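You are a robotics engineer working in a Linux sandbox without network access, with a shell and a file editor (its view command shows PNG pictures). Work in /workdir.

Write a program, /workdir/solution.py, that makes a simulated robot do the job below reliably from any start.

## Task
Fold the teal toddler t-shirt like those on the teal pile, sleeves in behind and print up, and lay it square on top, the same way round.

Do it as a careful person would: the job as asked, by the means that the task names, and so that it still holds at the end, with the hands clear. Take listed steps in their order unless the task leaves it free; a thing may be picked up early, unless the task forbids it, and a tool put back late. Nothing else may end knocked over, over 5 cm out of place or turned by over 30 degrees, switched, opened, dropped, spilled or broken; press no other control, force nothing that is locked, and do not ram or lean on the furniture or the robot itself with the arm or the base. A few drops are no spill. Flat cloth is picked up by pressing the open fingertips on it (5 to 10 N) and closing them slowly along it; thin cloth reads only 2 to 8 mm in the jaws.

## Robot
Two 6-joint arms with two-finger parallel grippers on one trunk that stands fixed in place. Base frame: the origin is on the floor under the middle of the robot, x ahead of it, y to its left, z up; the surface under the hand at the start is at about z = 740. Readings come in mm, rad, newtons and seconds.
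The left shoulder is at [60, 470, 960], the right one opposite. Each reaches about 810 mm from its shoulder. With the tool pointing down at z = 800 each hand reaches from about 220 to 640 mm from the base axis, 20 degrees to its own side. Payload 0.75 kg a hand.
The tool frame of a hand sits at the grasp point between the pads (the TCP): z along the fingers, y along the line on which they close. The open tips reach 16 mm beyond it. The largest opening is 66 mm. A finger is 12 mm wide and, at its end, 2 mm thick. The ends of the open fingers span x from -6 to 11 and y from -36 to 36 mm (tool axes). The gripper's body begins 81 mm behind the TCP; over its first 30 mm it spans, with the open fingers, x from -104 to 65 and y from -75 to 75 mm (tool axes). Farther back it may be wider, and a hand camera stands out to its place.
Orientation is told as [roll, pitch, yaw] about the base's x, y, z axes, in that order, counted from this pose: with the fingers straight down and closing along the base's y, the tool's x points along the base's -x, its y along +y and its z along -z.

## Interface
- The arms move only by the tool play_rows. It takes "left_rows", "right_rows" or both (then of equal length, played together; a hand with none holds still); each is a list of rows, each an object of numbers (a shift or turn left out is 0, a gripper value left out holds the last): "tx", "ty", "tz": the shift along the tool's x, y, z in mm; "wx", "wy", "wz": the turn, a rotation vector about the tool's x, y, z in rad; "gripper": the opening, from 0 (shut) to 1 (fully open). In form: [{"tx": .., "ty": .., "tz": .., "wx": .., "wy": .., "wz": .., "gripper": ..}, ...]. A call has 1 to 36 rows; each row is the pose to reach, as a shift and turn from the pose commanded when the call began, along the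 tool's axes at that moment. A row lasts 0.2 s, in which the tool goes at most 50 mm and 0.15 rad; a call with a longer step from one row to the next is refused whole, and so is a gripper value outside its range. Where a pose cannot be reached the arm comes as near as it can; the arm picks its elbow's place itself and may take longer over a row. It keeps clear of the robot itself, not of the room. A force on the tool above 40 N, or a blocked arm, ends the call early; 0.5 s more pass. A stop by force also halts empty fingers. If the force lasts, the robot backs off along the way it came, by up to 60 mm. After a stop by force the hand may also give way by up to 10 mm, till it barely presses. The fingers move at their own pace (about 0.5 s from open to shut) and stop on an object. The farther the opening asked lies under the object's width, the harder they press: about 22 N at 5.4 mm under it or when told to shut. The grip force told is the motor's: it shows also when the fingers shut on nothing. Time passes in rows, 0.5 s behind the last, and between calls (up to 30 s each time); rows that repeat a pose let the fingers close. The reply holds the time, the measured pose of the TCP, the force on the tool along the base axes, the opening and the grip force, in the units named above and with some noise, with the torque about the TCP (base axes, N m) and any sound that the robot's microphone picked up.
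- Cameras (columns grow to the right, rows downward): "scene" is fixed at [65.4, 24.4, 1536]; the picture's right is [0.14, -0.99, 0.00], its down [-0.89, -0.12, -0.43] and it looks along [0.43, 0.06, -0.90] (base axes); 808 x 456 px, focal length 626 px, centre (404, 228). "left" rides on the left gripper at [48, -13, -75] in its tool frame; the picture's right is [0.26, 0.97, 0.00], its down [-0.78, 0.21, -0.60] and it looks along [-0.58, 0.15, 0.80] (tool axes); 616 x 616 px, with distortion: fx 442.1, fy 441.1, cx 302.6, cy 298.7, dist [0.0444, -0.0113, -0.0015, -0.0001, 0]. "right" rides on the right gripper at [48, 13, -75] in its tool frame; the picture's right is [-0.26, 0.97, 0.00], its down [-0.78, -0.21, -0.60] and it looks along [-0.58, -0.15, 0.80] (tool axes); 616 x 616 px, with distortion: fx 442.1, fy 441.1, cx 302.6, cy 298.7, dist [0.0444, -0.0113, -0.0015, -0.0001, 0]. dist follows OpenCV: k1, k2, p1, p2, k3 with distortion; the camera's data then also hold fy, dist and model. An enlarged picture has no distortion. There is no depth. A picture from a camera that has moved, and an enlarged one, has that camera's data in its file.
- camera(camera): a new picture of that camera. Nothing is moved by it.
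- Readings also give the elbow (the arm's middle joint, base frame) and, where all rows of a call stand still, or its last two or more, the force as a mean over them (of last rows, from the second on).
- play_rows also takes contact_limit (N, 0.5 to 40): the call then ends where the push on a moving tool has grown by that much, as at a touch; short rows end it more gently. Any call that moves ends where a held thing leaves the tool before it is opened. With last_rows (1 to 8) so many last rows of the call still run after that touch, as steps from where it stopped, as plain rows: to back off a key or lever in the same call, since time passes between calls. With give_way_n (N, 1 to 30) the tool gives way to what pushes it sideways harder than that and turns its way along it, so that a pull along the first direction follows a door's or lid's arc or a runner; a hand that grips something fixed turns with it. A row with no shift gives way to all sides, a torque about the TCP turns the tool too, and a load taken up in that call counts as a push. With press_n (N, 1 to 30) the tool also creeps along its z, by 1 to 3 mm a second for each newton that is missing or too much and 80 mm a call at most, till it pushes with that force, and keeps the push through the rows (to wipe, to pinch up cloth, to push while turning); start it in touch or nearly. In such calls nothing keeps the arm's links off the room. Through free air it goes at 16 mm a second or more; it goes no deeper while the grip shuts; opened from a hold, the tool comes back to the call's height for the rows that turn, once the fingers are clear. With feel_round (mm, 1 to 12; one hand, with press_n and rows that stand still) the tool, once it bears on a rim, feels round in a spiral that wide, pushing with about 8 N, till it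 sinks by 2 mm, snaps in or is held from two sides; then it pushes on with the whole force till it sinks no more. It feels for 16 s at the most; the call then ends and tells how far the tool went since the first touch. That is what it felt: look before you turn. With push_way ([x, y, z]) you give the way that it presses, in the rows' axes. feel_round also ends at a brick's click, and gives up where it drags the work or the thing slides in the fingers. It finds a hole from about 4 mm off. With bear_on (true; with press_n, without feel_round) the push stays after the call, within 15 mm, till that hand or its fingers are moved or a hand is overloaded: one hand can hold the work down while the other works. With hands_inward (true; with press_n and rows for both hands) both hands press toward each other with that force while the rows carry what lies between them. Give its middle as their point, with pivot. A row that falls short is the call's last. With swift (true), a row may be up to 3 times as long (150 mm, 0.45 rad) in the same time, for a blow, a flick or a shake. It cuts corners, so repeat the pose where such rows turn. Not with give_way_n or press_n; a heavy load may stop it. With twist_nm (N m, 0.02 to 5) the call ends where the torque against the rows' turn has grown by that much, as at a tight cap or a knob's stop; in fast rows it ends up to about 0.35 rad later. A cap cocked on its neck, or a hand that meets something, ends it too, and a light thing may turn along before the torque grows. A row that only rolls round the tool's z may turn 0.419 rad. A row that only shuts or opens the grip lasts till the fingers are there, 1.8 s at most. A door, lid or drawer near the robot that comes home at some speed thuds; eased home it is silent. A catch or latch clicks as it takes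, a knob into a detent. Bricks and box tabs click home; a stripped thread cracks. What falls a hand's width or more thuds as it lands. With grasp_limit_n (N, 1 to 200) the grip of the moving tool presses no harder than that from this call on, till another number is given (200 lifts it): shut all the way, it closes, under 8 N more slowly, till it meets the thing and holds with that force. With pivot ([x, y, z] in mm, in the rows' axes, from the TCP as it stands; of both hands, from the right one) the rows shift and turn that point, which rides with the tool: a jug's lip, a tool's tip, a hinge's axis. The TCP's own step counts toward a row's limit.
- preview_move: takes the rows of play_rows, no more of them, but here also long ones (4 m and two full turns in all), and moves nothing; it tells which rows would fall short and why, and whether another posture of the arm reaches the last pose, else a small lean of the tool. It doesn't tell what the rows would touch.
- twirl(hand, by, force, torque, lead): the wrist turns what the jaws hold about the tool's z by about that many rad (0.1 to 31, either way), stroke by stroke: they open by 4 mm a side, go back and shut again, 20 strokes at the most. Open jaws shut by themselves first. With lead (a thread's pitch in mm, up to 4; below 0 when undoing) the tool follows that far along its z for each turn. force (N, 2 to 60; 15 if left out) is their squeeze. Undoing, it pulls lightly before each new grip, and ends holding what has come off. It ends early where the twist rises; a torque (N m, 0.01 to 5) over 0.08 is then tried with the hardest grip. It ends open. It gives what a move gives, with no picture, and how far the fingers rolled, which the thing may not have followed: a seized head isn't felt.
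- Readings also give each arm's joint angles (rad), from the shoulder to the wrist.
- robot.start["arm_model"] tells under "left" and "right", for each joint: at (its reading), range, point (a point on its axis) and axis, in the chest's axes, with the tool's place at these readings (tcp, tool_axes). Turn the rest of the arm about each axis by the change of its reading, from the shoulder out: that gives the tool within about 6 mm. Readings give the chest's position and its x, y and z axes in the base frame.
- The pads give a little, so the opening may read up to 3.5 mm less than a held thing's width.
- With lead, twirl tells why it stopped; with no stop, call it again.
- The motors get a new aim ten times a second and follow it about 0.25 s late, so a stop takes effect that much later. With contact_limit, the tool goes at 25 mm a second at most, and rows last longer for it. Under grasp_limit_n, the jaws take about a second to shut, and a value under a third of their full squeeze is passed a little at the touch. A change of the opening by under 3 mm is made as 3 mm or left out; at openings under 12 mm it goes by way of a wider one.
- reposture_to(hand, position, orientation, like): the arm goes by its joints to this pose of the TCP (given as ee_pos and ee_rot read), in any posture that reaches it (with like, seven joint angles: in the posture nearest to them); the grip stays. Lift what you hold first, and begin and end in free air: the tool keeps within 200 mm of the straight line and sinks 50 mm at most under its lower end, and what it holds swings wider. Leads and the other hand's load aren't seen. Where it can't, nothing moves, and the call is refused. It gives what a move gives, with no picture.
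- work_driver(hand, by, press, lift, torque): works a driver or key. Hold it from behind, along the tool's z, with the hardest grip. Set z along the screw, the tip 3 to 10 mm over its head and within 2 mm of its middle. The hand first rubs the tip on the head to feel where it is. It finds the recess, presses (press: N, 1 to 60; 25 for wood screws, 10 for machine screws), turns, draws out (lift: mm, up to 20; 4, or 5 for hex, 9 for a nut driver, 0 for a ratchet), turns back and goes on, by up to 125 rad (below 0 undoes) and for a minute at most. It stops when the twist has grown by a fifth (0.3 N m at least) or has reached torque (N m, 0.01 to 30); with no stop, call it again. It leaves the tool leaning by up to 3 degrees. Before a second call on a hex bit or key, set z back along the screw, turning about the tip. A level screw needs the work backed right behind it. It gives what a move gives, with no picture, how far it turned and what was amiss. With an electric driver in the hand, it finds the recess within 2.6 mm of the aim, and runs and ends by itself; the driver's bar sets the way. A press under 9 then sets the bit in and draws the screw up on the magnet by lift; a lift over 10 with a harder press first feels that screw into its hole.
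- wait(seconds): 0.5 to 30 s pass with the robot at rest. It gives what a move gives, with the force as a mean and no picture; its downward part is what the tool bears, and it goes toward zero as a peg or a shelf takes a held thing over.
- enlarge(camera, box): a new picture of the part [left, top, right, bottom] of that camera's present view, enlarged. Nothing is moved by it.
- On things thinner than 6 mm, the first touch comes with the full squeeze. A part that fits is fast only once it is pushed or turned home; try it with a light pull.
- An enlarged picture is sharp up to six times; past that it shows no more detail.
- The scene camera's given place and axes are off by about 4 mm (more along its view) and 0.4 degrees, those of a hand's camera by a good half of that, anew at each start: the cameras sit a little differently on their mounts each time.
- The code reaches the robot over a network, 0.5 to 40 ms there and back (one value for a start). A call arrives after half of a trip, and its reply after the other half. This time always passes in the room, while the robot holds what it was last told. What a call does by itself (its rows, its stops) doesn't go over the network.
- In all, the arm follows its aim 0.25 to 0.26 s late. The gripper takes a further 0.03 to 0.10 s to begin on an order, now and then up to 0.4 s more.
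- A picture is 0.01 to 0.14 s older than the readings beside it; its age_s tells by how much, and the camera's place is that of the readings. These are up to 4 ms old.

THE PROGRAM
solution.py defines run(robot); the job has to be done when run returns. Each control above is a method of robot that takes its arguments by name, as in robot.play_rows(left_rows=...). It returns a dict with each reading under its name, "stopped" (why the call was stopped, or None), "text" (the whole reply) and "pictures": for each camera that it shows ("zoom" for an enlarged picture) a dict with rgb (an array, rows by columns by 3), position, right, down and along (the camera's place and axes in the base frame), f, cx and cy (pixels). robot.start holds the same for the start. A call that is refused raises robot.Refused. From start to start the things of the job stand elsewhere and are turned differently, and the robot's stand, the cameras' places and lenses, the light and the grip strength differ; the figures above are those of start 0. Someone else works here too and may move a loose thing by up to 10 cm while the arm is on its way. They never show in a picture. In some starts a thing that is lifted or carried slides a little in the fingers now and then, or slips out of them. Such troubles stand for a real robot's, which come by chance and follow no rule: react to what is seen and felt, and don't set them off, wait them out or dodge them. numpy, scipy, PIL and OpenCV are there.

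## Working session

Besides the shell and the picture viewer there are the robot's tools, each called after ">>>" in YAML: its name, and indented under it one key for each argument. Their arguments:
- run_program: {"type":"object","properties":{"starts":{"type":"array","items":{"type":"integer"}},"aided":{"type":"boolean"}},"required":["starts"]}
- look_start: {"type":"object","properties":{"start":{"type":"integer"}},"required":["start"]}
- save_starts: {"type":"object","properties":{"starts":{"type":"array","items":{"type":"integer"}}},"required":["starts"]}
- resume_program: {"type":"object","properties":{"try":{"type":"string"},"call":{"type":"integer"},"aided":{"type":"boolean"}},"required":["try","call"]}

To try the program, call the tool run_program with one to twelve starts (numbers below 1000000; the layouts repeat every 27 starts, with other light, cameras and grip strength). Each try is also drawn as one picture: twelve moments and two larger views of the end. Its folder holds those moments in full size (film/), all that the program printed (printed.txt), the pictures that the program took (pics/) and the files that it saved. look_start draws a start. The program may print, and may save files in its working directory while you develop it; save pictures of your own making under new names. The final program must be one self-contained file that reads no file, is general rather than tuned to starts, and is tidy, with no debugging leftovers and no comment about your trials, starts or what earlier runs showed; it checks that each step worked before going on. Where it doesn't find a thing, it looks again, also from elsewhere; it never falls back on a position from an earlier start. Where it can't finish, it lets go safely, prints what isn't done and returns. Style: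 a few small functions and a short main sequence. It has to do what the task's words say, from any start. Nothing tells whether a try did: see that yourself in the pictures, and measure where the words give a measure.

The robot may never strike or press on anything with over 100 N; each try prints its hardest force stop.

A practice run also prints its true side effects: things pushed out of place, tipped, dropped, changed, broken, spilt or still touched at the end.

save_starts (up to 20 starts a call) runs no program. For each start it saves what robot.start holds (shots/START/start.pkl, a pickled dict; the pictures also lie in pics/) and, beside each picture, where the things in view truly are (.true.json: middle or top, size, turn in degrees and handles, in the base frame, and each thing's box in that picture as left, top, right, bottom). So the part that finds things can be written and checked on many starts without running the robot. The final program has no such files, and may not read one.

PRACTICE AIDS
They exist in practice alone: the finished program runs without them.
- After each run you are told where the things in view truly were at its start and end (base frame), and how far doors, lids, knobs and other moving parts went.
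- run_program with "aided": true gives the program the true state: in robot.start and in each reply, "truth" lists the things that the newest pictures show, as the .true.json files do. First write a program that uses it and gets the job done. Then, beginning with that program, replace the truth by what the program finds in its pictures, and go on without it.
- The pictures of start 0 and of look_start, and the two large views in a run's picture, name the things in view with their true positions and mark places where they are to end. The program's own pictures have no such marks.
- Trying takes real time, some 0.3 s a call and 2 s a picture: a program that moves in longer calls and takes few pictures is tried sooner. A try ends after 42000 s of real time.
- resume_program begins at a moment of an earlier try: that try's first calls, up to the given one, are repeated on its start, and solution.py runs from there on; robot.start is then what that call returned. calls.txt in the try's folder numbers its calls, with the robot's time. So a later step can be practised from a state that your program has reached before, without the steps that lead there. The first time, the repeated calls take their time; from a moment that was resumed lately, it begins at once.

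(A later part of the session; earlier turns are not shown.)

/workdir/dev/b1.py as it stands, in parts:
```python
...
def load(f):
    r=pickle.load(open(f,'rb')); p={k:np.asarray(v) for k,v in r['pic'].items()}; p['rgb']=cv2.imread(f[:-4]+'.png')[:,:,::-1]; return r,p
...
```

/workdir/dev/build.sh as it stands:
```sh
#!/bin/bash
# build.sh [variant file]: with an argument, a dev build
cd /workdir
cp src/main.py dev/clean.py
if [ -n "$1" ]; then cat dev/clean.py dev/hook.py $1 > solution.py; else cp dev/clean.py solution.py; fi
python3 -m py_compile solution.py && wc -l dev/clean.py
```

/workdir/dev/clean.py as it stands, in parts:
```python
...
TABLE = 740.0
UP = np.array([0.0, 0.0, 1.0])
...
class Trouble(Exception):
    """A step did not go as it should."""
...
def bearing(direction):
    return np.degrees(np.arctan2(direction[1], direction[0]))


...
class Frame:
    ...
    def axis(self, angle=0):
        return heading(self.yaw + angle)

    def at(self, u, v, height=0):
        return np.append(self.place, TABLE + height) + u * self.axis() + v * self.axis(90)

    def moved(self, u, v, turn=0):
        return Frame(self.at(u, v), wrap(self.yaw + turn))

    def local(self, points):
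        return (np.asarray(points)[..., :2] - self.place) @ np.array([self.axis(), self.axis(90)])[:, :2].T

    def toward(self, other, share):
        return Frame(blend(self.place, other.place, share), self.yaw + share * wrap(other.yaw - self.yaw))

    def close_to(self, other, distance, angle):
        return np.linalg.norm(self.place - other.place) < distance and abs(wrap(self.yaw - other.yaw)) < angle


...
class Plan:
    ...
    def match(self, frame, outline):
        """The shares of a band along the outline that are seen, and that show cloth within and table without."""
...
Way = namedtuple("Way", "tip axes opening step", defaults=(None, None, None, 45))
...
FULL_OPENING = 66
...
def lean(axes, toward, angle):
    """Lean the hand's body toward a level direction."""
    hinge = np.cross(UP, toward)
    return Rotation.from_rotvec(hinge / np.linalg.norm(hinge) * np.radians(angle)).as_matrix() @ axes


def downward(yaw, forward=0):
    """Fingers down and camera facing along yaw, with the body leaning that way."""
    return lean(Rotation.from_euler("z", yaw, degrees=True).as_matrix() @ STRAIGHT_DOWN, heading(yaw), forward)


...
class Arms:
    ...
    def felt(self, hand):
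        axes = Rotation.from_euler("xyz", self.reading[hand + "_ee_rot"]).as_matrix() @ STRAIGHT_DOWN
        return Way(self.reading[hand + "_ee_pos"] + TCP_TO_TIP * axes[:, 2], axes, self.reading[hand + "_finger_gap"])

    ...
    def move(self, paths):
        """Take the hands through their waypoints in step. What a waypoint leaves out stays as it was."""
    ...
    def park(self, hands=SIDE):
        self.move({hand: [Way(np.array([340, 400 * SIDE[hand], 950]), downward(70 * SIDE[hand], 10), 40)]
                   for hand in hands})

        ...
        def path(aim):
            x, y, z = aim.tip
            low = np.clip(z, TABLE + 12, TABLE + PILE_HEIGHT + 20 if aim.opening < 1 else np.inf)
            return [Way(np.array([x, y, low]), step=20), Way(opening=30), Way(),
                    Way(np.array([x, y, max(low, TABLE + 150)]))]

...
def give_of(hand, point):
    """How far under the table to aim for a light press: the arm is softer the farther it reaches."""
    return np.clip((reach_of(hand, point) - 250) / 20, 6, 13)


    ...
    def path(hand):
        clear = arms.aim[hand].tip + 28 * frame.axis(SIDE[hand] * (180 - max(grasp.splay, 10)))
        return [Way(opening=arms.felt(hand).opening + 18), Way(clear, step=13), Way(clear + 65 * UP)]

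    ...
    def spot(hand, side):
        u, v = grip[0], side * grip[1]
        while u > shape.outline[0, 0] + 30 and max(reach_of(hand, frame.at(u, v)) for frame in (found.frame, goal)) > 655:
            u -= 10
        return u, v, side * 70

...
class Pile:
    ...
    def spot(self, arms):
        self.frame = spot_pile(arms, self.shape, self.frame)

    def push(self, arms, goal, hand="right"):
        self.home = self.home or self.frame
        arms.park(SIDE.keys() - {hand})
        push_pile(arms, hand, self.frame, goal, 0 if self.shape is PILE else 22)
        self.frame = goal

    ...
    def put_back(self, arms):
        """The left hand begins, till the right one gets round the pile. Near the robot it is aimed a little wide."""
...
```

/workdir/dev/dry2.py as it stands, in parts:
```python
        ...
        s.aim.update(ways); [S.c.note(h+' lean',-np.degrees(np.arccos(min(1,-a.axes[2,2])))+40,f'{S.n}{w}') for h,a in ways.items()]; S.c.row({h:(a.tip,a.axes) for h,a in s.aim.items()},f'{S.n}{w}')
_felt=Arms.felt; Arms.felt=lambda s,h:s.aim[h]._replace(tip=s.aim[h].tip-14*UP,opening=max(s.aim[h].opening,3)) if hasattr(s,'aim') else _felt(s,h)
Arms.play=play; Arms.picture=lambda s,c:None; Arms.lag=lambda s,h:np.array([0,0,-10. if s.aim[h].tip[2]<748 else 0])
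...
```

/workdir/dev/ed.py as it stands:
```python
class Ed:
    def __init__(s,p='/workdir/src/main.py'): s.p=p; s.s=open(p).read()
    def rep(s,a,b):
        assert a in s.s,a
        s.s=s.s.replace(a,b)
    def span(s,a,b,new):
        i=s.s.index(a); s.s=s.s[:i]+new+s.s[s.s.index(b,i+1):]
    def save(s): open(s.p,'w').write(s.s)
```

```bash
cd /workdir && for s in 270 274 275 276 279; do echo == $s; grep -B2 -A2 TROUBLE runs/036_start$s/log.txt | grep -v "pic \|edge\|motif" | cut -c1-215; done; echo; grep -h "push_pile" runs/036*/log.txt | grep " 742\]" | cut -c1-120
```

```text
== 270
   find pile with the shirt on it [0.58 1.  ] exp [ 372. -319.] -14 -> [ 336. -317.] -17.2 size [198. 193.]
TROUBLE put_back.push.push_pile a place is out of reach
#165 t=269.8 put_back.push.push_pile R [ 193 -293  742] e=[ 4  2 98] F=[0 1 6] g=65.9/0  right hand out of reach, approached as far as the arm can: row 10 (row 10: the arm would meet the robot's body; short by 4.0 m
#166 t=271.6 let_go L [340 400 950] e=[ 0 -1 -3] F=[ 7 -2 -2] g=30.4/0 R [ 197 -291  890] e=[ -2  -4 -10] F=[ 1  1 -7] g=30.0/0  
== 274
#36 t=51.5 fold_in.pinch L [505 201 727] e=[-2 -3 14] F=[-27  16  22] g=36.2/7  
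#37 t=52.4 fold_in.pinch.press_lightly L [505 201 731] e=[-3 -3 10] F=[-22  14  17] g=35.8/6  
TROUBLE fold_in.pinch stopped in row 2 (left hand): the force on the tool passed its limit at 40 N (the readings are from after the stop); the commanded pose is now the measured one
#38 t=53.2 fold_in.pinch L [516 188 731] e=[-11   9  10] F=[ 3 -2  0] g=21.1/0 stopped in row 2 (left hand): the force on the tool passed its limit at 40 N (the readings are from after the stop); the commanded pose 
#39 t=55.4 let_go L [504 197 890] e=[ -5   3 -18] F=[-3  2 -6] g=29.9/0 R [ 340 -400  950] e=[ 0  1 -5] F=[-2  1 -1] g=30.2/0  
--
   find pile [0.83 1.  ] exp [ 359. -422.] -7 -> [ 360. -424.] -7.1 size [174. 164.]
#131 t=198.2 fetch.push.push_pile R [ 351 -559  742] e=[ 1  4 -1] F=[ 2 -1 10] g=65.6/0  
TROUBLE fetch.push.push_pile stopped in row 12 (right hand): the force on the tool passed its limit at 40 N (the readings are from after the stop); the commanded pose is now the measured one
#132 t=201.0 fetch.push.push_pile R [ 348 -147  890] e=[   7 -264 -149] F=[1 5 3] g=66.0/0 stopped in row 12 (right hand): the force on the tool passed its limit at 40 N (the readings are from after the stop); the c
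#133 t=203.1 let_go L [340 400 950] e=[1 2 2] F=[ 0 -1  1] g=30.2/0 R [ 355 -411  890] e=[ -4  -4 -10] F=[-1  1 -7] g=30.0/0  
--
TROUBLE lay_on_pile.pinch stopped in row 8 (right hand): the force on the tool passed its limit at 40 N (the readings are from after the stop); the commanded pose is now the measured one
#150 t=233.1 lay_on_pile.pinch L [501  67 727] e=[ 2  0 16] F=[ 2 -1  2] g=39.2/0 R [518 -74 727] e=[ 9 -9 21] F=[6 4 3] g=40.6/1 stopped in row 8 (right hand): the force on the tool passed its limit at 40 N (the re
#151 t=235.0 let_go L [503  66 890] e=[ -4   4 -22] F=[-2  1 -7] g=30.2/0 R [527 -83 890] e=[ -4  -3 -22] F=[-1 -1 -7] g=30.8/0  
== 275
TROUBLE fold_in_half.pinch stopped in row 6 (right hand): the force on the tool passed its limit at 40 N (the readings are from after the stop); the commanded pose is now the measured one
#76 t=112.5 fold_in_half.pinch L [565  84 727] e=[ 3 -3 20] F=[-9  7  4] g=40.6/0 R [582 -66 727] e=[ 2  3 21] F=[-5 -3  4] g=39.9/0 stopped in row 6 (right hand): the force on the tool passed its limit at 40 N (the
#77 t=114.4 let_go L [569  81 890] e=[ -2   3 -20] F=[ 0  1 -6] g=29.7/0 R [584 -63 890] e=[ -4  -3 -24] F=[-2 -2 -6] g=30.1/0  
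--
   find pile with the shirt on it [0.64 0.99] exp [342. -51.] 18 -> [335. -48.] 11.5 size [182. 188.]
#158 t=245.5 put_back.push.push_pile L [298  82 742] e=[ 3 -2  8] F=[ 0 -1  5] g=66.1/0  
TROUBLE put_back.push.push_pile stopped in row 7 (left hand): the force on the tool passed its limit at 40 N (the readings are from after the stop); the commanded pose is now the measured one
#159 t=247.3 put_back.push.push_pile L [344 -54 890] e=[ -27   85 -141] F=[  8 -12   1] g=65.8/0 stopped in row 7 (left hand): the force on the tool passed its limit at 40 N (the readings are from after the stop); t
#160 t=249.4 let_go L [317  31 890] e=[ -4   7 -18] F=[ 0  0 -7] g=29.7/0 R [ 340 -400  950] e=[ 0  1 -1] F=[-1  1 -1] g=29.7/0  
--
   find pile with the shirt on it [0.46 1.  ] exp [ 450. -416.] 7 -> [ 394. -408.] -12.1 size [198. 187.]
TROUBLE put_back.push.push_pile a place is out of reach
#176 t=298.4 put_back.push.push_pile R [ 256 -365  742] e=[ 4  6 37] F=[2 2 5] g=65.8/0  right hand out of reach, approached as far as the arm can: row 13 (row 13: the arm would meet the robot's body; short by 5.0 m
#177 t=300.3 let_go L [340 400 950] e=[-3  3 -3] F=[ 4  0 -2] g=30.1/0 R [ 261 -358  890] e=[ -4  -4 -12] F=[ 1  0 -8] g=29.7/0  
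--
   find pile with the shirt on it [0.71 0.99] exp [ 404. -414.] -12 -> [ 404. -413.] -12.5 size [181. 185.]
TROUBLE put_back.push.push_pile a place is out of reach
#184 t=310.6 put_back.push.push_pile R [ 264 -381  742] e=[ 0  1 34] F=[1 1 4] g=66.1/0  right hand out of reach, approached as far as the arm can: row 13 (row 13: the arm would meet the robot's body; short by 4.0 m
#185 t=312.8 let_go L [340 400 950] e=[-3  2 -1] F=[ 0  1 -3] g=30.1/0 R [ 264 -380  890] e=[ -6  -5 -11] F=[  0   1 -11] g=30.1/0  
== 276
   find folded shirt [0.65 0.79] exp [562.   2.] 11 -> None
#137 t=207.2 bring.slide L [546  68 729] e=[  3 -10  20] F=[15 -9 14] g=49.0/1 R [522 -74 729] e=[ 2  8 16] F=[14 10 12] g=49.0/0  
TROUBLE bring.slide stopped in row 4 (right hand): the force on the tool passed its limit at 43 N (the readings are from after the stop); the commanded pose is now the measured one
#138 t=208.6 bring.slide L [546  99 830] e=[  4 -28 -74] F=[-20  12   2] g=49.0/0 R [545 -34 830] e=[ -4 -18 -81] F=[ 9  6 -1] g=48.6/0 stopped in row 4 (right hand): the force on the tool passed its limit at 43 N (
#139 t=211.4 let_go L [549  72 890] e=[ -5   0 -30] F=[-1  1 -7] g=30.0/0 R [541 -52 890] e=[ -2   2 -18] F=[24 16  0] g=31.2/0  
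== 279
   find pile with the shirt on it [0.74 1.  ] exp [355. -46.] 13 -> [359. -52.] 11.6 size [188. 190.]
#164 t=256.6 put_back.push.push_pile L [328  79 742] e=[ 3 -3  8] F=[-2  4 12] g=63.6/0  
TROUBLE put_back.push.push_pile stopped in row 4 (left hand): the force on the tool passed its limit at 40 N (the readings are from after the stop); the commanded pose is now the measured one
#165 t=257.8 put_back.push.push_pile L [357 -56 890] e=[ -20  125 -139] F=[ 6 -6  3] g=65.6/0 stopped in row 4 (left hand): the force on the tool passed its limit at 40 N (the readings are from after the stop); the 
#166 t=259.9 let_go L [337  69 890] e=[ -3   5 -15] F=[ 0  1 -8] g=29.6/0 R [ 340 -400  950] e=[ 1  1 -5] F=[-2  0 -2] g=30.0/0  
--
   find pile with the shirt on it [0.69 1.  ] exp [359. -52.] 12 -> [359. -52.] 11.7 size [188. 191.]
#171 t=276.5 put_back.push.push_pile L [327  79 742] e=[2 0 8] F=[0 2 8] g=63.8/0  
TROUBLE put_back.push.push_pile stopped in row 6 (left hand): the force on the tool passed its limit at 40 N (the readings are from after the stop); the commanded pose is now the measured one
#172 t=278.2 put_back.push.push_pile L [357 -56 890] e=[ -13   95 -139] F=[  7 -10   2] g=65.8/0 stopped in row 6 (left hand): the force on the tool passed its limit at 40 N (the readings are from after the stop); t
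TROUBLE let_go stopped in row 6 (left hand): the held thing left the tool; the commanded pose is now the measured one
#173 t=281.2 let_go L [343  39 890] e=[ -3   7 -66] F=[ 1 -2  2] g=29.8/0 R [ 340 -400  950] e=[  2   1 -10] F=[-2 -2 -2] g=29.8/0 stopped in row 6 (left hand): the held thing left the tool; the commanded pose is no
#174 t=282.7 let_go L [340  46 890] e=[ -2   4 -18] F=[-1  1 -7] g=29.8/0 R [ 342 -399  940] e=[0 0 0] F=[-3 -1 -2] g=29.8/0  
--
   find pile with the shirt on it [0.7 1. ] exp [359. -52.] 12 -> [360. -55.] 10.7 size [188. 189.]
#179 t=299.4 put_back.push.push_pile L [329  77 742] e=[ 2 -3  9] F=[-2  3  8] g=64.0/0  
TROUBLE put_back.push.push_pile stopped in row 8 (left hand): the force on the tool passed its limit at 41 N (the readings are from after the stop); the commanded pose is now the measured one
#180 t=301.4 put_back.push.push_pile L [357 -56 890] e=[  -5   60 -139] F=[ 10 -16  -1] g=65.8/0 stopped in row 8 (left hand): the force on the tool passed its limit at 41 N (the readings are from after the stop); t
TROUBLE let_go stopped in row 5 (left hand): the held thing left the tool; the commanded pose is now the measured one
#181 t=304.3 let_go L [352   4 890] e=[ -5  10 -92] F=[-3  5  0] g=29.2/0 R [ 340 -400  950] e=[-2  1 -3] F=[-1  1  0] g=30.4/0 stopped in row 5 (left hand): the held thing left the tool; the commanded pose is now t
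#182 t=306.1 let_go L [347  13 890] e=[ -2   4 -16] F=[ 0  1 -7] g=29.2/0 R [ 338 -399  947] e=[0 0 0] F=[-1  0  0] g=30.4/0  

#137 t=210.9 fetch.push.push_pile R [ 392 -664  742] e=[2 2 0] F=[ 4 -2  6] g=65.8/0  
#173 t=263.1 put_back.push.push_pile L [334 102 742] e=[ 4 -4  8] F=[ 4 -2  5] g=63.4/0  
#179 t=281.6 put_back.push.push_pile R [339 -55 742] e=[ 2 -1  3] F=[-3 -6  4] g=66.0/0  
#184 t=296.2 put_back.push.push_pile R [ 533 -519  742] e=[0 3 2] F=[-22   1   8] g=65.6/0  
#125 t=193.0 fetch.push.push_pile R [ 304 -543  742] e=[3 4 1] F=[ 2 -2  5] g=65.9/0  
#161 t=247.2 put_back.push.push_pile L [335 123 742] e=[ 2 -2  6] F=[-1  1  5] g=65.9/0  
#167 t=266.5 put_back.push.push_pile R [334 -36 742] e=[2 0 5] F=[ -6 -11   3] g=65.7/0  
#8 t=13.9 centre.make_room.push.push_pile R [ 404 -187  742] e=[3 4 8] F=[2 1 5] g=65.9/0  
#123 t=193.2 fetch.push.push_pile R [ 330 -501  742] e=[4 5 3] F=[ 3 -1  6] g=65.9/0  
#154 t=239.7 put_back.push.push_pile L [327  99 742] e=[ 5 -1  6] F=[2 0 5] g=65.5/0  
#160 t=258.0 put_back.push.push_pile R [332 -32 742] e=[3 2 7] F=[2 3 4] g=63.6/0  
#165 t=269.8 put_back.push.push_pile R [ 193 -293  742] e=[ 4  2 98] F=[0 1 6] g=65.9/0  right hand out of reach, approa
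#119 t=188.7 fetch.push.push_pile R [ 456 -505  742] e=[2 4 1] F=[ 0 -1  4] g=65.5/0  
#149 t=233.9 put_back.push.push_pile L [313  69 742] e=[4 0 5] F=[-3  3  5] g=66.0/0  
#155 t=251.9 put_back.push.push_pile R [338 -50 742] e=[2 2 7] F=[-2 -3  4] g=64.1/0  
#131 t=198.2 fetch.push.push_pile R [ 351 -559  742] e=[ 1  4 -1] F=[ 2 -1 10] g=65.6/0  
#138 t=216.4 fetch.push.push_pile R [ 365 -442  742] e=[ 4 -3  5] F=[2 0 5] g=66.0/0  
#178 t=272.0 put_back.push.push_pile L [307 108 742] e=[ 5 -4  8] F=[2 1 4] g=64.3/0  
#184 t=290.3 put_back.push.push_pile R [316 -24 742] e=[2 1 8] F=[ -6 -10   4] g=65.8/0  
#127 t=197.4 fetch.push.push_pile R [ 476 -549  742] e=[6 4 5] F=[ 5 -1  5] g=63.7/0  
#158 t=245.5 put_back.push.push_pile L [298  82 742] e=[ 3 -2  8] F=[ 0 -1  5] g=66.1/0  
#165 t=266.4 put_back.push.push_pile L [298  72 742] e=[ 0 -1  8] F=[-1  0  4] g=63.7/0  
#171 t=285.4 put_back.push.push_pile R [342 -25 742] e=[2 3 7] F=[4 7 4] g=65.8/0  
#176 t=298.4 put_back.push.push_pile R [ 256 -365  742] e=[ 4  6 37] F=[2 2 5] g=65.8/0  right hand out of reach, approa
#184 t=310.6 put_back.push.push_pile R [ 264 -381  742] e=[ 0  1 34] F=[1 1 4] g=66.1/0  right hand out of reach, approa
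#124 t=183.9 fetch.push.push_pile R [ 483 -537  742] e=[4 2 4] F=[ 3 -1  4] g=64.2/0  
#188 t=275.7 put_back.push.push_pile L [290  73 742] e=[ 2 -3  4] F=[ 1 -2  5] g=66.1/0  
#194 t=293.9 put_back.push.push_pile R [340 -40 742] e=[ 2  0 12] F=[1 3 3] g=63.8/0  
#199 t=308.5 put_back.push.push_pile R [ 595 -302  742] e=[1 1 9] F=[1 0 4] g=63.8/0  
#8 t=13.4 centre.make_room.push.push_pile R [ 356 -161  742] e=[4 5 9] F=[2 1 6] g=65.9/0  
#13 t=26.5 centre.make_room.push.push_pile R [ 398 -235  742] e=[3 4 8] F=[0 1 4] g=65.9/0  
#130 t=220.3 fetch.push.push_pile R [ 543 -515  742] e=[1 6 4] F=[ 4 -1  4] g=64.1/0  
#162 t=269.4 put_back.push.push_pile L [311  78 742] e=[2 1 5] F=[-2  3  6] g=66.0/0  
#168 t=288.5 put_back.push.push_pile R [347 -48 742] e=[ 2  4 11] F=[2 4 4] g=64.2/0  
#118 t=180.6 fetch.push.push_pile R [ 372 -503  742] e=[4 3 3] F=[ 4 -1  6] g=63.7/0  
#149 t=226.9 put_back.push.push_pile L [296  91 742] e=[ 3 -3  6] F=[ 0 -1  5] g=63.9/0  
#155 t=245.1 put_back.push.push_pile R [326 -43 742] e=[1 1 7] F=[ -5 -10   3] g=63.7/0  
#8 t=13.3 centre.make_room.push.push_pile R [ 404 -263  742] e=[4 4 7] F=[0 0 5] g=66.0/0  
#126 t=198.6 fetch.push.push_pile R [ 523 -537  742] e=[1 4 3] F=[-1 -1  5] g=63.8/0  
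#164 t=256.6 put_back.push.push_pile L [328  79 742] e=[ 3 -3  8] F=[-2  4 12] g=63.6/0  
#171 t=276.5 put_back.push.push_pile L [327  79 742] e=[2 0 8] F=[0 2 8] g=63.8/0  
#179 t=299.4 put_back.push.push_pile L [329  77 742] e=[ 2 -3  9] F=[-2  3  8] g=64.0/0  
#120 t=185.2 fetch.push.push_pile R [ 465 -505  742] e=[2 3 2] F=[0 0 5] g=66.0/0  
#151 t=232.1 put_back.push.push_pile L [293  61 742] e=[ 4 -2  7] F=[ 2 -2  6] g=63.5/0  
#157 t=250.4 put_back.push.push_pile R [337 -56 742] e=[3 1 4] F=[-2 -5  4] g=64.4/0  
#121 t=192.3 fetch.push.push_pile R [ 385 -606  742] e=[5 2 4] F=[ 4 -2  5] g=65.9/0  
#152 t=240.5 put_back.push.push_pile L [317  85 742] e=[ 2 -3  6] F=[-1  1  5] g=65.9/0  
#158 t=259.5 put_back.push.push_pile R [337 -52 742] e=[4 2 7] F=[1 2 9] g=65.9/0  
```

```bash
cd /workdir && grep -h "TROUBLE" runs/03[2-6]*/log.txt | grep "force on" | cut -d' ' -f2-7 | sort | uniq -c | sort -rn | head -30; python3 - <<'E'
import glob,re,numpy as np,collections
D=collections.defaultdict(list)
for d in sorted(glob.glob('/workdir/runs/03[56]*')):
    per=collections.defaultdict(list)
    for l in open(d+'/log.txt'):
        m=re.match(r'#\d+ t=\S+ (\S+) ',l)
        if not m or 'stopped' in l: continue
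        w=m[1]
        if not(w.endswith('pinch') or w.endswith('slide')): continue
        for h,p,e,F,g in re.findall(r'([LR]) \[(.*?)\] e=\[(.*?)\] F=\[(.*?)\] g=([\d.]+)',l):
            p,e,F=[np.array(x.split(),float) for x in(p,e,F)]
            if p[2]<738 and float(g)>25:
                D[w.split('.')[-2]+'.'+w.split('.')[-1],h].append([p[2],p[2]+e[2],F[2],np.linalg.norm(F)]); per[h].append((int(p[2]+e[2]-740),int(F[2])))
    print(d[-3:],'L',' '.join('%d/%d'%x for x in per['L']),'\n    R',' '.join('%d/%d'%x for x in per['R']))
for k,v in D.items():
    v=np.array(v); print(k,len(v),'aim',v[:,0].mean().round(),'felt',np.percentile(v[:,1],[5,50,95]),'Fz',np.percentile(v[:,2],[5,25,50,75,95]),'|F|',np.percentile(v[:,3],[50,90,100]).round())
E
```

```text
      2 fold_in.pinch stopped in row 2 (left
      1 put_back.push.push_pile stopped in row 8 (left
      1 put_back.push.push_pile stopped in row 7 (left
      1 put_back.push.push_pile stopped in row 6 (left
      1 put_back.push.push_pile stopped in row 4 (left
      1 put_back.push.push_pile stopped in row 19 (right
      1 let_go stopped in row 2 (left
      1 lay_on_pile.pinch stopped in row 8 (right
      1 fold_sleeve.fold_in.pinch stopped in row 2 (right
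      1 fold_in_half.pinch stopped in row 6 (right
      1 fold_in.pinch stopped in row 6 (right
      1 fold_in.pinch stopped in row 3 (left
      1 fetch.push.push_pile stopped in row 12 (right
      1 bring.slide stopped in row 4 (right
243 L -3/7 -4/6 -2/10 -1/16 -1/7 1/14 6/12 2/12 6/12 -1/8 3/14 
    R -1/5 -2/6 1/11 0/15 1/8 0/14 7/16 7/12 10/14 0/8 0/12
244 L 2/12 3/12 2/13 1/19 4/12 4/16 8/16 7/15 7/13 8/15 12/14 
    R 4/10 4/12 2/10 1/18 5/12 4/15 8/15 10/17 11/18 9/13 11/16
245 L 2/8 3/7 1/10 1/16 4/11 4/13 7/14 7/13 9/13 4/11 
    R -1/6 -2/6 1/10 0/19 2/7 0/15 6/15 6/15 3/11 0/9
246 L -3/6 -3/8 0/6 0/13 0/5 -3/9 3/9 1/5 3/8 -1/11 
    R -1/8 -3/7 0/12 0/17 0/9 2/16 4/13 8/16 2/10 2/15
247 L 4/11 5/11 1/12 1/17 5/13 2/8 2/11 11/17 7/10 7/11 11/12 3/11 
    R 7/15 7/13 4/17 3/14 7/15 9/14 9/9 13/20 13/16 15/16 13/13 9/16
248 L 4/15 5/14 3/12 2/14 6/15 7/15 11/16 10/15 10/14 7/18 
    R 8/13 8/13 3/10 2/15 9/15 8/18 13/20 14/18 13/18 8/19
249 L 4/12 4/8 2/8 1/20 4/10 3/13 6/13 6/10 9/11 2/10 
    R 4/13 5/14 1/12 1/19 5/12 2/12 12/18 12/17 10/15 5/14
250 L 4/13 5/14 2/11 1/18 5/15 5/19 9/18 7/18 9/16 11/15 5/20 
    R 11/12 4/10 2/6 1/18 4/12 3/14 9/13 10/16 9/14 8/15 4/11
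251 L -1/9 -3/6 0/9 0/16 0/8 -1/11 5/10 2/6 2/11 5/12 -1/10 
    R 2/10 2/10 1/10 1/16 3/11 2/12 10/16 15/16 9/13 9/13 4/11
252 L 7/16 9/14 5/20 4/14 10/18 11/20 
    R -1/6 -1/4 1/6 0/14 0/6 0/11
253 L -1/4 -3/4 -1/9 -2/12 -1/6 -5/9 1/8 3/8 -1/6 0/6 -1/10 
    R 9/16 9/16 2/14 2/19 9/17 5/13 12/20 14/19 16/19 14/18 7/20
254 L 6/16 6/13 2/15 2/19 7/17 2/13 6/15 8/16 10/14 8/18 
    R 6/11 6/13 2/9 1/14 7/13 5/12 11/18 12/16 12/17 17/17
192 L -3/6 -3/6 0/3 0/15 0/5 -3/12 3/10 3/8 2/7 3/8 4/8 -2/8 
    R -1/6 -3/7 -1/14 0/19 0/9 2/18 3/14 2/15 5/14 1/11 7/12 1/12
244 L 2/12 3/11 2/14 1/19 5/13 4/16 7/16 8/13 7/13 8/14 4/15 
    R 4/11 4/13 1/10 1/19 5/12 4/16 9/17 11/18 13/19 9/13 4/18
270 L -3/7 -4/5 -2/17 0/14 -1/7 1/14 2/12 5/12 4/10 4/10 3/13 
    R -1/6 -1/7 0/14 0/16 1/8 0/12 5/11 6/15 5/14 4/11 1/9
272 L 2/14 2/11 1/14 1/15 3/11 4/15 7/15 8/16 7/12 8/14 4/15 
    R -2/8 -2/5 0/10 1/16 1/8 1/11 5/14 5/13 8/14 4/12 0/10
274 L 5/14 5/10 2/13 1/22 1/19 5/10 1/14 8/15 5/11 7/11 9/13 3/12 
    R 7/14 7/14 3/21 2/20 8/21 8/20 12/24 12/23 13/19 12/21 8/18
275 L 5/15 5/13 3/10 2/12 6/13 7/16 8/16 12/19 10/16 11/12 7/20 
    R 8/15 8/14 4/9 2/14 9/16 8/13 12/19 13/19 16/17 13/15 8/16
276 L 4/11 4/12 1/10 1/16 4/10 3/16 7/17 7/13 6/10 8/13 9/14 7/16 2/13 
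    R 5/11 5/13 1/11 1/17 6/12 2/13 9/20 11/17 14/18 9/15 5/12 11/13 5/12
277 L 5/15 5/14 1/11 2/18 5/17 4/20 9/18 8/17 8/15 11/18 5/23 
    R 10/12 4/9 1/6 1/19 3/8 3/16 7/12 9/16 10/16 8/12 4/13
278 L -1/8 -3/8 0/11 0/15 -1/7 -2/12 2/10 4/9 2/9 2/8 -1/9 
    R 3/11 2/11 1/11 1/16 4/12 2/16 8/16 9/18 10/16 8/12 3/15
279 L 7/18 9/14 5/19 4/14 10/17 11/21 14/22 14/21 13/18 15/18 14/16 10/19 
    R -1/6 -2/6 1/5 0/16 1/7 0/11 4/8 3/14 4/13 3/10 7/9 0/8
280 L -3/4 -3/4 -1/4 -1/12 -3/6 -5/8 0/7 1/9 -2/6 0/6 -3/9 
    R 9/15 9/15 2/14 2/15 9/21 5/12 12/20 14/21 13/18 13/19 7/20
282 L 5/12 6/12 1/12 1/22 6/13 3/16 9/20 8/15 8/13 10/13 4/16 
    R 6/18 6/14 3/18 2/16 8/17 3/13 10/20 14/20 15/19 11/17 5/18
('bring.slide', 'L') 102 aim 730.0 felt [737. 744. 751.] Fz [ 5.  8. 12. 14. 17.] |F| [13. 20. 24.]
('bring.slide', 'R') 102 aim 729.0 felt [738.   745.   752.95] Fz [ 6.    9.   12.   14.75 18.  ] |F| [13. 24. 28.]
('fold_in.pinch', 'L') 49 aim 730.0 felt [738.4 741.  744. ] Fz [ 6.8 11.  14.  17.  20. ] |F| [15. 25. 38.]
('fold_in.pinch', 'R') 48 aim 730.0 felt [740. 741. 743.] Fz [ 6.   10.75 14.   17.   19.  ] |F| [17. 26. 34.]
('fold_in_half.pinch', 'L') 25 aim 727.0 felt [735.4 743.  750.2] Fz [ 8.2 12.  14.  16.  20. ] |F| [26. 30. 36.]
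('fold_in_half.pinch', 'R') 25 aim 727.0 felt [740.  743.  748.8] Fz [11. 12. 13. 16. 18.] |F| [24. 31. 32.]
('turn_round.slide', 'L') 63 aim 729.0 felt [741.  747.  751.9] Fz [ 6.1 10.  13.  16.  18.9] |F| [14. 18. 22.]
('turn_round.slide', 'R') 63 aim 729.0 felt [744. 750. 755.] Fz [12.1 14.5 16.  19.  20. ] |F| [21. 26. 31.]
('lay_on_pile.pinch', 'L') 21 aim 727.0 felt [738. 743. 747.] Fz [ 9. 10. 13. 16. 20.] |F| [18. 30. 32.]
('lay_on_pile.pinch', 'R') 21 aim 727.0 felt [740. 744. 748.] Fz [ 9. 11. 14. 18. 20.] |F| [21. 32. 32.]
```

```bash
cd /workdir && for s in 278 274 277 244; do echo == $s; sed -n '/lay_on_pile.see/,/check_square/p' runs/036_start$s/log.txt | grep -v "pic \|motif" | cut -c1-150 | tail -22; done
```

```text
== 278
   find folded shirt [1. 1.] exp [578.   1.] 5 -> [578.   1.] 6.1 size [198. 177.]
   edge -0.3
   edge -5.1
   edge 3.8
   edge -0.5
#126 t=195.4 lay_on_pile.pinch L [499  61 774] e=[1 1 6] F=[-7  7  4] g=41.2/0 R [510 -79 774] e=[-1  1  5] F=[-6 -5  4] g=39.8/0  
   find folded shirt [0.71 1.  ] exp [578.   1.] 6 -> [579.  -0.] 4.6 size [198. 173.]
   edge 5.3
   edge 0.8
   edge 3.9
   edge 0.1
#130 t=197.8 lay_on_pile.pinch L [496  70 727] e=[ 3 -3 12] F=[-7  6  9] g=41.2/0 R [512 -89 727] e=[ 1  4 16] F=[-8 -7 15] g=40.2/1  
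#131 t=198.8 lay_on_pile.pinch.press_lightly L [496  70 723] e=[ 3 -3 16] F=[-12  11  14] g=41.4/1  
#132 t=200.5 lay_on_pile.pinch L [516  72 723] e=[ 2 -9 17] F=[-14   9  11] g=8.5/10 R [531 -87 727] e=[ 1 10 17] F=[-18 -11  12] g=8.5/10  
#135 t=204.7 lay_on_pile.carry.carry L [336  54 875] e=[  2   1 -10] F=[  9 -11  -4] g=8.3/10 R [ 365 -102  875] e=[  0   0 -12] F=[12 10 -3] g=8.3/9 
#136 snap c=[[442.0, 18.0, 764.0], [443.0, -40.0, 777.0]] n=[460.0, 14.0, 747.0]
#137 t=206.9 lay_on_pile.carry.carry L [272  40 803] e=[ 4 -2  6] F=[ 2 -1  6] g=8.3/10 R [ 302 -116  803] e=[5 2 9] F=[3 2 6] g=8.3/9  
   top [39.  3.]
#139 t=207.9 lay_on_pile.carry.carry L [240  31 799] e=[ 5 -2  5] F=[ 2 -3  3] g=8.3/10 R [ 270 -124  799] e=[ 0 -1 -6] F=[ 9 10 -5] g=8.3/10  
#140 snap c=[[389.0, -2.0, 790.0], [382.0, -60.0, 788.0]] n=[417.0, -4.0, 784.0]
#141 t=210.7 lay_on_pile.release L [212  30 864] e=[  2   5 -17] F=[ 0  1 -7] g=26.2/0 R [ 244 -135  864] e=[ -2  -4 -11] F=[ 0 -2 -9] g=26.2/0  
#142 t=212.1 lay_on_pile.release.let_go L [212  30 890] e=[  1   7 -15] F=[ 0  1 -7] g=30.1/0 R [ 244 -135  890] e=[ -2  -4 -11] F=[ 0  0 -8] g=30.4/0
== 274
   find folded shirt [1. 1.] exp [579.  -2.] 5 -> [575.  -2.] 5.3 size [198. 185.]
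   edge -0.4
   edge -0.9
   edge -0.9
   edge -5.0
#155 t=240.5 lay_on_pile.pinch L [492  63 774] e=[1 1 6] F=[-12  11   3] g=39.2/0 R [510 -80 774] e=[ 0 -4  7] F=[-12 -10   5] g=39.8/0  
   find folded shirt [0.69 1.  ] exp [575.  -2.] 5 -> [575.  -7.] 5.6 size [199. 175.]
   edge 4.4
   edge -5.3
   edge 0.7
   edge -8.4
#159 t=242.9 lay_on_pile.pinch L [496  72 727] e=[ 2 -3 16] F=[-15  14  12] g=39.7/2 R [518 -81 727] e=[ 2  2 21] F=[-20 -17  18] g=41.0/4  
#160 t=243.8 lay_on_pile.pinch.press_lightly R [518 -81 731] e=[ 2  2 18] F=[-14 -11  13] g=40.7/2  
#161 t=245.5 lay_on_pile.pinch L [516  73 727] e=[ 2 -8 18] F=[-17  11  10] g=6.6/21 R [538 -79 731] e=[ 1  6 19] F=[-17 -10  11] g=8.4/6  
#164 t=249.7 lay_on_pile.carry.carry L [335  49 875] e=[  4   1 -10] F=[ 10 -13  -3] g=6.2/19 R [ 364 -106  875] e=[ 1  1 -8] F=[10 10 -4] g=8.2/6  
#165 snap c=[[439.0, 37.0, 763.0], [457.0, -43.0, 756.0]] n=[466.0, -25.0, 745.0]
#166 t=251.9 lay_on_pile.carry.carry L [270  39 803] e=[ 6 -3 10] F=[ 3 -3  6] g=6.2/19 R [ 300 -115  803] e=[5 2 9] F=[2 2 5] g=8.2/6  
   top [ 34. -16.]
#168 t=252.8 lay_on_pile.carry.carry L [241  45 799] e=[ 4  1 -7] F=[  8 -12  -4] g=6.2/19 R [ 270 -110  799] e=[2 1 0] F=[ 6  6 -2] g=8.2/6  
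#169 snap c=[[385.0, 40.0, 790.0], [405.0, -43.0, 790.0]] n=[420.0, -22.0, 783.0]
#170 t=256.1 lay_on_pile.release L [213  46 864] e=[  0   6 -13] F=[ 0  2 -8] g=24.2/0 R [ 244 -119  864] e=[-3 -6 -9] F=[-1  0 -8] g=26.2/0  
#171 t=257.6 lay_on_pile.release.let_go L [213  46 890] e=[  0   6 -13] F=[ 1  1 -8] g=30.4/0 R [ 244 -119  890] e=[-3 -6 -9] F=[-1  0 -8] g=30.2/0  
== 277
   edge -0.5
   edge 0.7
   edge -0.7
   edge -2.5
#138 t=236.2 lay_on_pile.pinch L [478  61 774] e=[-1  6  2] F=[-12  11   3] g=40.8/0 R [520 -75 774] e=[-1 -2  7] F=[-17 -12   3] g=40.3/0  
   find folded shirt [0.49 1.  ] exp [572.  14.] 16 -> [573.  14.] 15.1 size [195. 185.]
   edge 13.5
   edge 1.3
   edge -3.4
   edge -1.0
#142 t=238.7 lay_on_pile.pinch L [473  73 727] e=[ 2  0 18] F=[-16  16  23] g=41.7/2 R [522 -73 727] e=[ 1  1 17] F=[-16 -14  13] g=41.0/2  
#143 t=239.7 lay_on_pile.pinch.press_lightly L [473  73 731] e=[ 2  0 14] F=[-16  16  18] g=41.7/2  
#144 t=240.6 lay_on_pile.pinch.press_lightly L [473  73 735] e=[ 3  0 10] F=[-9  9 11] g=41.1/1  
#145 t=242.4 lay_on_pile.pinch L [492  78 735] e=[ 0 -6 12] F=[-13   8   9] g=8.2/5 R [542 -68 727] e=[ 1  9 18] F=[-21 -15  12] g=8.8/8  
#148 t=246.1 lay_on_pile.carry.carry L [352  41 852] e=[  3   2 -16] F=[ 11 -13  -4] g=7.8/4 R [ 410 -109  852] e=[ -2  -1 -12] F=[14 12 -3] g=8.0/6  
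#149 snap c=[[478.0, 16.0, 749.0], [497.0, -28.0, 750.0]] n=[505.0, 2.0, 742.0]
#150 t=248.3 lay_on_pile.carry.carry L [272  13 803] e=[5 0 7] F=[ 2 -2  4] g=7.8/4 R [ 329 -137  803] e=[1 2 0] F=[ 8  7 -1] g=8.0/6  
   top [25.  1.]
#152 t=249.3 lay_on_pile.carry.carry L [252   5 799] e=[ 6 -1  5] F=[ 2 -2  5] g=7.8/4 R [ 310 -145  799] e=[-1  0 -6] F=[10  9 -4] g=8.1/6  
#153 snap c=[[408.0, -2.0, 789.0], [431.0, -46.0, 790.0]] n=[432.0, -20.0, 788.0]
#154 t=252.2 lay_on_pile.release L [224   1 864] e=[  1   5 -19] F=[ 1  1 -8] g=25.8/0 R [ 285 -158  864] e=[ -5  -2 -11] F=[-2 -1 -8] g=26.1/0  
#155 t=253.8 lay_on_pile.release.let_go L [224   1 890] e=[  1   4 -20] F=[ 0  0 -7] g=29.8/0 R [ 285 -158  890] e=[-4 -2 -9] F=[-1  0 -8] g=30.1/0  
== 244
   find folded shirt [0.84 1.  ] exp [578. -14.] -5 -> [579. -13.] -4.1 size [194. 179.]
   edge 1.2
   edge -1.6
   edge 4.6
   edge -0.2
#138 t=214.7 lay_on_pile.pinch L [510  63 774] e=[-1  1  2] F=[-13  11   2] g=40.3/0 R [499 -82 774] e=[-1 -1  4] F=[-10  -8   4] g=39.6/0  
   find folded shirt None exp [579. -13.] -4 -> None
   edge -8.9
   edge -1.6
   edge 1.5
   edge -3.8
#142 t=217.0 lay_on_pile.pinch L [513  57 727] e=[ 3 -2 17] F=[-18  16  15] g=40.6/2 R [503 -87 727] e=[ 2  4 17] F=[-15 -13  18] g=40.0/2  
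#143 t=217.9 lay_on_pile.pinch.press_lightly R [503 -87 731] e=[ 2  4 14] F=[-8 -6 13] g=39.9/1  
#144 t=219.6 lay_on_pile.pinch L [533  56 727] e=[ 2 -9 19] F=[-18  13  12] g=6.7/15 R [523 -89 731] e=[ 0 10 16] F=[-15  -8  10] g=7.6/12  
#147 t=224.1 lay_on_pile.carry.carry L [354  61 898] e=[  2   0 -12] F=[  8 -11  -4] g=6.4/14 R [364 -85 898] e=[  2   0 -11] F=[11 10 -2] g=7.1/10  
#148 snap c=[[445.0, 26.0, 759.0], [449.0, -38.0, 760.0]] n=[452.0, -6.0, 751.0]
#149 t=226.6 lay_on_pile.carry.carry L [287  57 803] e=[ 4 -2  8] F=[ 3 -4  5] g=6.4/13 R [296 -89 803] e=[4 2 8] F=[2 2 4] g=7.1/10  
   top [24. -6.]
#151 t=227.6 lay_on_pile.carry.carry L [265  59 799] e=[ 3  0 -3] F=[ 7 -9 -1] g=6.4/14 R [275 -87 799] e=[3 1 1] F=[6 5 0] g=7.1/9  
#152 snap c=[[418.0, 28.0, 789.0], [422.0, -37.0, 789.0]] n=[430.0, -1.0, 788.0]
#153 t=230.4 lay_on_pile.release L [237  62 864] e=[ -1   5 -13] F=[-1  3 -8] g=24.5/0 R [247 -93 864] e=[ -1  -4 -11] F=[ 0 -1 -7] g=25.1/0  
#154 t=232.0 lay_on_pile.release.let_go L [237  62 890] e=[  0   4 -12] F=[-2  1 -7] g=30.5/0 R [247 -93 890] e=[  0  -4 -12] F=[ 0 -1 -7] g=30.1/0  
```

```bash
cd /workdir && grep -H "has been moved\|not where it was" runs/0[23]*/log.txt | cut -c1-130 | tail -30; python3 - <<'E'
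import glob,pickle,numpy as np,os
# jumps of shirt or pile between pictures at the beginning, before anything is touched
for d in sorted(glob.glob('/workdir/runs/0[23]*_start*')):
    fs=sorted(glob.glob(d+'/[0-9]*.pkl'))
    last=None; lp=None
    for f in fs:
        b=os.path.basename(f)
        try: r=pickle.load(open(f,'rb'))
        except Exception: continue
        T=r.get('truth',[]); s=[t for t in T if 'neck' in t]; p=[t for t in T if 'folded' in t['name'] and t['centre'][2]>760]
        if s:
            c=np.array(s[0]['centre'][:2])
            if last is not None and 'check_unmoved' in b and np.linalg.norm(c-last)>8: print(d[-12:],b,'shirt',last,c)
            last=c
        if p:
            c=np.array(p[0]['centre'][:2])
            if lp is not None and np.linalg.norm(c-lp)>8 and not any(k in b for k in('make_room','fetch','put_back','lay_on','check_sq','pile')): print(d[-12:],b,'pile',lp,c)
            lp=c
E
```

```text
runs/025_start34/log.txt:TROUBLE fold_in_half.pinch.edge_shift the cloth's edge is not where it was
runs/025_start35/log.txt:TROUBLE lay_on_pile.scoop.edge_shift the cloth's edge is not where it was
runs/025_start35/log.txt:TROUBLE lay_on_pile.scoop.edge_shift the cloth's edge is not where it was
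runs/025_start35/log.txt:TROUBLE lay_on_pile.scoop.edge_shift the cloth's edge is not where it was
runs/025_start37/log.txt:TROUBLE fold_in_half.pinch.edge_shift the cloth's edge is not where it was
runs/025_start37/log.txt:TROUBLE fold_in_half.pinch.edge_shift the cloth's edge is not where it was
runs/027_start87/log.txt:TROUBLE fold_in_half.take_near_end.pinch.edge_shift the cloth's edge is not where it was
runs/027_start87/log.txt:TROUBLE fold_in_half.take_near_end.pinch.edge_shift the cloth's edge is not where it was
runs/027_start87/log.txt:TROUBLE fold_in_half.take_near_end.pinch.edge_shift the cloth's edge is not where it was
runs/032_start167/log.txt:TROUBLE turn_up_hem.fold_up.take_end.edge_shift the cloth's edge is not where it was
runs/032_start167/log.txt:TROUBLE turn_up_hem.fold_up.take_end.edge_shift the cloth's edge is not where it was
runs/032_start167/log.txt:TROUBLE turn_up_hem.fold_up.take_end.edge_shift the cloth's edge is not where it was
runs/034_start223/log.txt:TROUBLE fold_in.pinch the cloth's edge is not where it was
runs/034_start223/log.txt:TROUBLE fold_in.pinch the cloth's edge is not where it was
runs/034_start223/log.txt:TROUBLE fold_in.pinch the cloth's edge is not where it was
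runs/034_start223/log.txt:TROUBLE fold_in.pinch the cloth's edge is not where it was
runs/034_start223/log.txt:TROUBLE  the cloth's edge is not where it was
runs/034_start227/log.txt:TROUBLE smooth_out.slide.check_unmoved the open shirt has been moved
runs/034_start227/log.txt:TROUBLE smooth_out.slide.check_unmoved the open shirt has been moved
runs/034_start227/log.txt:TROUBLE smooth_out.slide.check_unmoved the open shirt has been moved
runs/035_start243/log.txt:TROUBLE turn_round.turn_round.slide.check_unmoved the folded shirt has been moved
runs/035_start252/log.txt:TROUBLE turn_round.turn_round.slide.check_unmoved the folded shirt has been moved
runs/035_start252/log.txt:TROUBLE turn_round.turn_round.slide.check_unmoved the folded shirt has been moved
runs/035_start252/log.txt:TROUBLE turn_round.turn_round.slide.check_unmoved the folded shirt has been moved
/025_start34 012_s_bring_into_reach.see.pkl pile [ 421. -275.] [ 436. -306.]
/026_start61 014_s_bring_into_reach.see.pkl pile [ 421. -275.] [ 443. -319.]
/027_start88 014_s_bring_into_reach.see.pkl pile [ 421. -275.] [ 442. -316.]
028_start115 014_s_bring_into_reach.see.pkl pile [ 421. -275.] [ 436. -305.]
032_start169 014_s_centre.see.pkl pile [ 421. -275.] [ 442. -316.]
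033_start196 013_s_centre.slide.check_unmoved.pkl pile [ 421. -275.] [ 442. -319.]
034_start223 013_s_centre.slide.check_unmoved.pkl pile [ 421. -275.] [ 438. -307.]
035_start250 016_s_centre.bring.see.pkl pile [ 461. -347.] [ 484. -386.]
036_start277 016_s_centre.bring.see.pkl pile [ 461. -353.] [ 480. -393.]
```

```bash
cd /workdir && cat > dev/edit37.py <<'E'
import sys; sys.path.insert(0,'/workdir/dev')
from ed import Ed
e=Ed()
e.span('def push_pile','class Pile:','''def course_of(start, goal):
    """The quarter of the pile in which its goal lies, and by how much the way is off that."""
    course = bearing(start.toward(goal, 0.5).local(goal.place))
    return 90 * round(course / 90), (course + 45) % 90 - 45


def on_the_way(start, goal, share):
    """A pushed pile follows its own sides, so it is turned toward the goal first, and its right way round last."""
    most = np.linalg.norm(goal.place - start.place) / 14
    swerve = np.clip(1.5 * course_of(start, goal)[1], -most, most)
    return start.toward(goal, share).moved(0, 0, 4 * share * (1 - share) * swerve)


def push_pile(arms, hand, start, goal, back):
    """Push the pile's foot with the open fingers, just clear of the table. They lean back by the given angle."""
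    side = course_of(start, goal)[0]
    depth = 84 if side % 180 else 93

    def way(share, gap, height, step):
        pile = on_the_way(start, goal, share)
        facing = pile.moved(0, 0, side)
        axes = lean(downward(facing.yaw if side % 180 else pile.yaw), facing.axis(180), back if side else 0)
        return Way(facing.at(-depth - 6 - gap, 0, height), axes, FULL_OPENING, step)

    gap, ahead = 45 if side else 25, Way(axes=downward(0))
    arms.move({hand: [ahead, way(0, gap, 140, 45), way(0, gap, 40, 30), way(0, gap, -4, 11), Way()]})
    floor = arms.felt(hand).tip[2] - TABLE
    if floor > 16:
        raise Trouble("the fingers have come down on the pile")
    shares = np.linspace(0, 1, int(np.linalg.norm(goal.place - start.place) / 20) + 2)
    arms.move({hand: [way(0, gap, floor + 6, 12)] + [way(share, 0, floor + 6, 22 if share else 12) for share in shares]
               + [way(1, 25, 20, 15), way(1, 30, 150, 40), ahead]})


''')
e.span('    def put_back','# ---------------------------------------------------------------- the steps','''    def put_back(self, arms):
        """The left hand begins, till the right one gets round the pile."""
        self.spot(arms)
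        y = self.frame.place[1]
        if y > -130:
            self.push(arms, on_the_way(self.frame, self.home, (y + 175) / (y - self.home.place[1])), "left")
            arms.park()
        for pushes_left in (3, 2, 1, 0):
            self.spot(arms)
            if self.frame.close_to(self.home, 32, 18):
                return
            if pushes_left:
                self.push(arms, self.home)
        raise Trouble("it does not go where it is pushed")


''')
e.rep("LIGHT_PRESS = 9.5, 17","LIGHT_PRESS = 10, 17")
e.rep('''    for _ in range(3):
        amiss''','''    for _ in range(4):
        amiss''')
e.rep("Way(tip - give_of(hand, tip) * UP, step=8)","Way(tip - 0.8 * give_of(hand, tip) * UP, step=8)")
e.save()
E
python3 dev/edit37.py && dev/build.sh && sed -i 's/tip=s.aim\[h\].tip-14\*UP/tip=s.aim[h].tip+(6 if s.aim[h].tip[2]<740 else -14)*UP/' dev/dry2.py && python3 dev/dry2.py; for s in 223 227; do grep -B8 -m1 TROUBLE runs/034_start$s/log.txt | cut -c1-200; done
```

```text
854 dev/clean.py
0 241 {'left plate': (10.2, '80lay_on_pile.release'), 'right plate': (13.6, '80lay_on_pile.release')}
1 229 {'left plate': (13.6, '76lay_on_pile.release'), 'right plate': (13.6, '76lay_on_pile.release')}
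2 229 {'left plate': (6.1, '76lay_on_pile.release')}
3 235 {'left plate': (13.6, '76lay_on_pile.release'), 'right plate': (-9.2, '87put_back.push.push_pile')}
4 228 {'left plate': (13.0, '76lay_on_pile.release'), 'right plate': (13.6, '76lay_on_pile.release')}
5 229 {'left plate': (6.1, '76lay_on_pile.release')}
6 231 {'left plate': (6.1, '76lay_on_pile.release')}
7 255 {'left plate': (6.1, '83lay_on_pile.release')}
8 228 {'left plate': (10.6, '76lay_on_pile.release'), 'right plate': (13.6, '76lay_on_pile.release'), 'right table': (14.2, '63meet_pile.bring.slide')}
9 243 {'left plate': (6.1, '80lay_on_pile.release')}
10 230 {'left plate': (6.1, '76lay_on_pile.release')}
11 230 {'left plate': (6.1, '76lay_on_pile.release')}
12 230 {'left plate': (9.3, '76lay_on_pile.release'), 'right plate': (13.6, '76lay_on_pile.release')}
13 229 {'left plate': (13.6, '76lay_on_pile.release'), 'right plate': (13.6, '76lay_on_pile.release')}
20 232 {'left plate': (6.1, '76lay_on_pile.release'), 'right plate': (13.5, '86put_back.push.push_pile')}
21 242 {'left plate': (13.6, '80lay_on_pile.release'), 'right plate': (3.0, '72meet_pile.fetch.push.push_pile'), 'right table': (14.9, '10centre.bring.slide')}
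22 234 {'left plate': (6.1, '76lay_on_pile.release')}
23 243 {'left plate': (7.1, '80lay_on_pile.release')}
   edge -3.7
   edge None
#57 t=95.3 fold_in.pinch R [ 477 -183  758] e=[1 2 8] F=[-3 -3  4] g=34.2/0  
#58 pic scene fold_in.pinch.check_unmoved teal t:[444.0, -18.0, 746.0],None c=[[253.0, -22.0, 760.0], [257.0, 25.0, 754.0]] n=[624.0, -1.0, 742.0] folded:[438.0, -298.0, 750.0],-61.0 folded:[438.0, -3
   find half-folded shirt [0.91 0.99] exp [518.   2.] -1 -> [519.   2.] -0.7 size [387. 300.]
#59 pic right fold_in.pinch
   edge 4.5
   edge None
TROUBLE fold_in.pinch the cloth's edge is not where it was
   find open shirt [0.58 0.94] exp [559.   0.] 0 -> [570.   2.] -4.1 size [399. 468.]
#14 pic scene smooth_out.see teal t:[465.0, 19.0, 744.0],None c=[[269.0, -128.0, 742.0], [294.0, 172.0, 742.0]] n=[629.0, 36.0, 742.0] folded:[446.0, -387.0, 770.0],-96.0 folded:[451.0, -383.0, 750.0]
   find open shirt [0.58 0.94] exp [570.   2.] -4 -> [570.   2.] -4.2 size [399. 468.]
   edge -0.7
   edge 0.4
#15 t=23.6 smooth_out.slide L [343 139 775] e=[ 2 -2  8] F=[1 0 4] g=50.5/0 R [ 325 -100  775] e=[0 4 7] F=[2 2 4] g=49.0/0  
#16 pic scene smooth_out.slide.check_unmoved teal t:[465.0, 19.0, 744.0],None c=[[269.0, -128.0, 742.0], [294.0, 172.0, 742.0]] n=[629.0, 36.0, 742.0] folded:[451.0, -383.0, 750.0],-99.0 folded:[446.0
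   find open shirt [0.47 0.88] exp [570.   2.] -4 -> [539.  26.] 7.0 size [393. 474.]
TROUBLE smooth_out.slide.check_unmoved the open shirt has been moved
```

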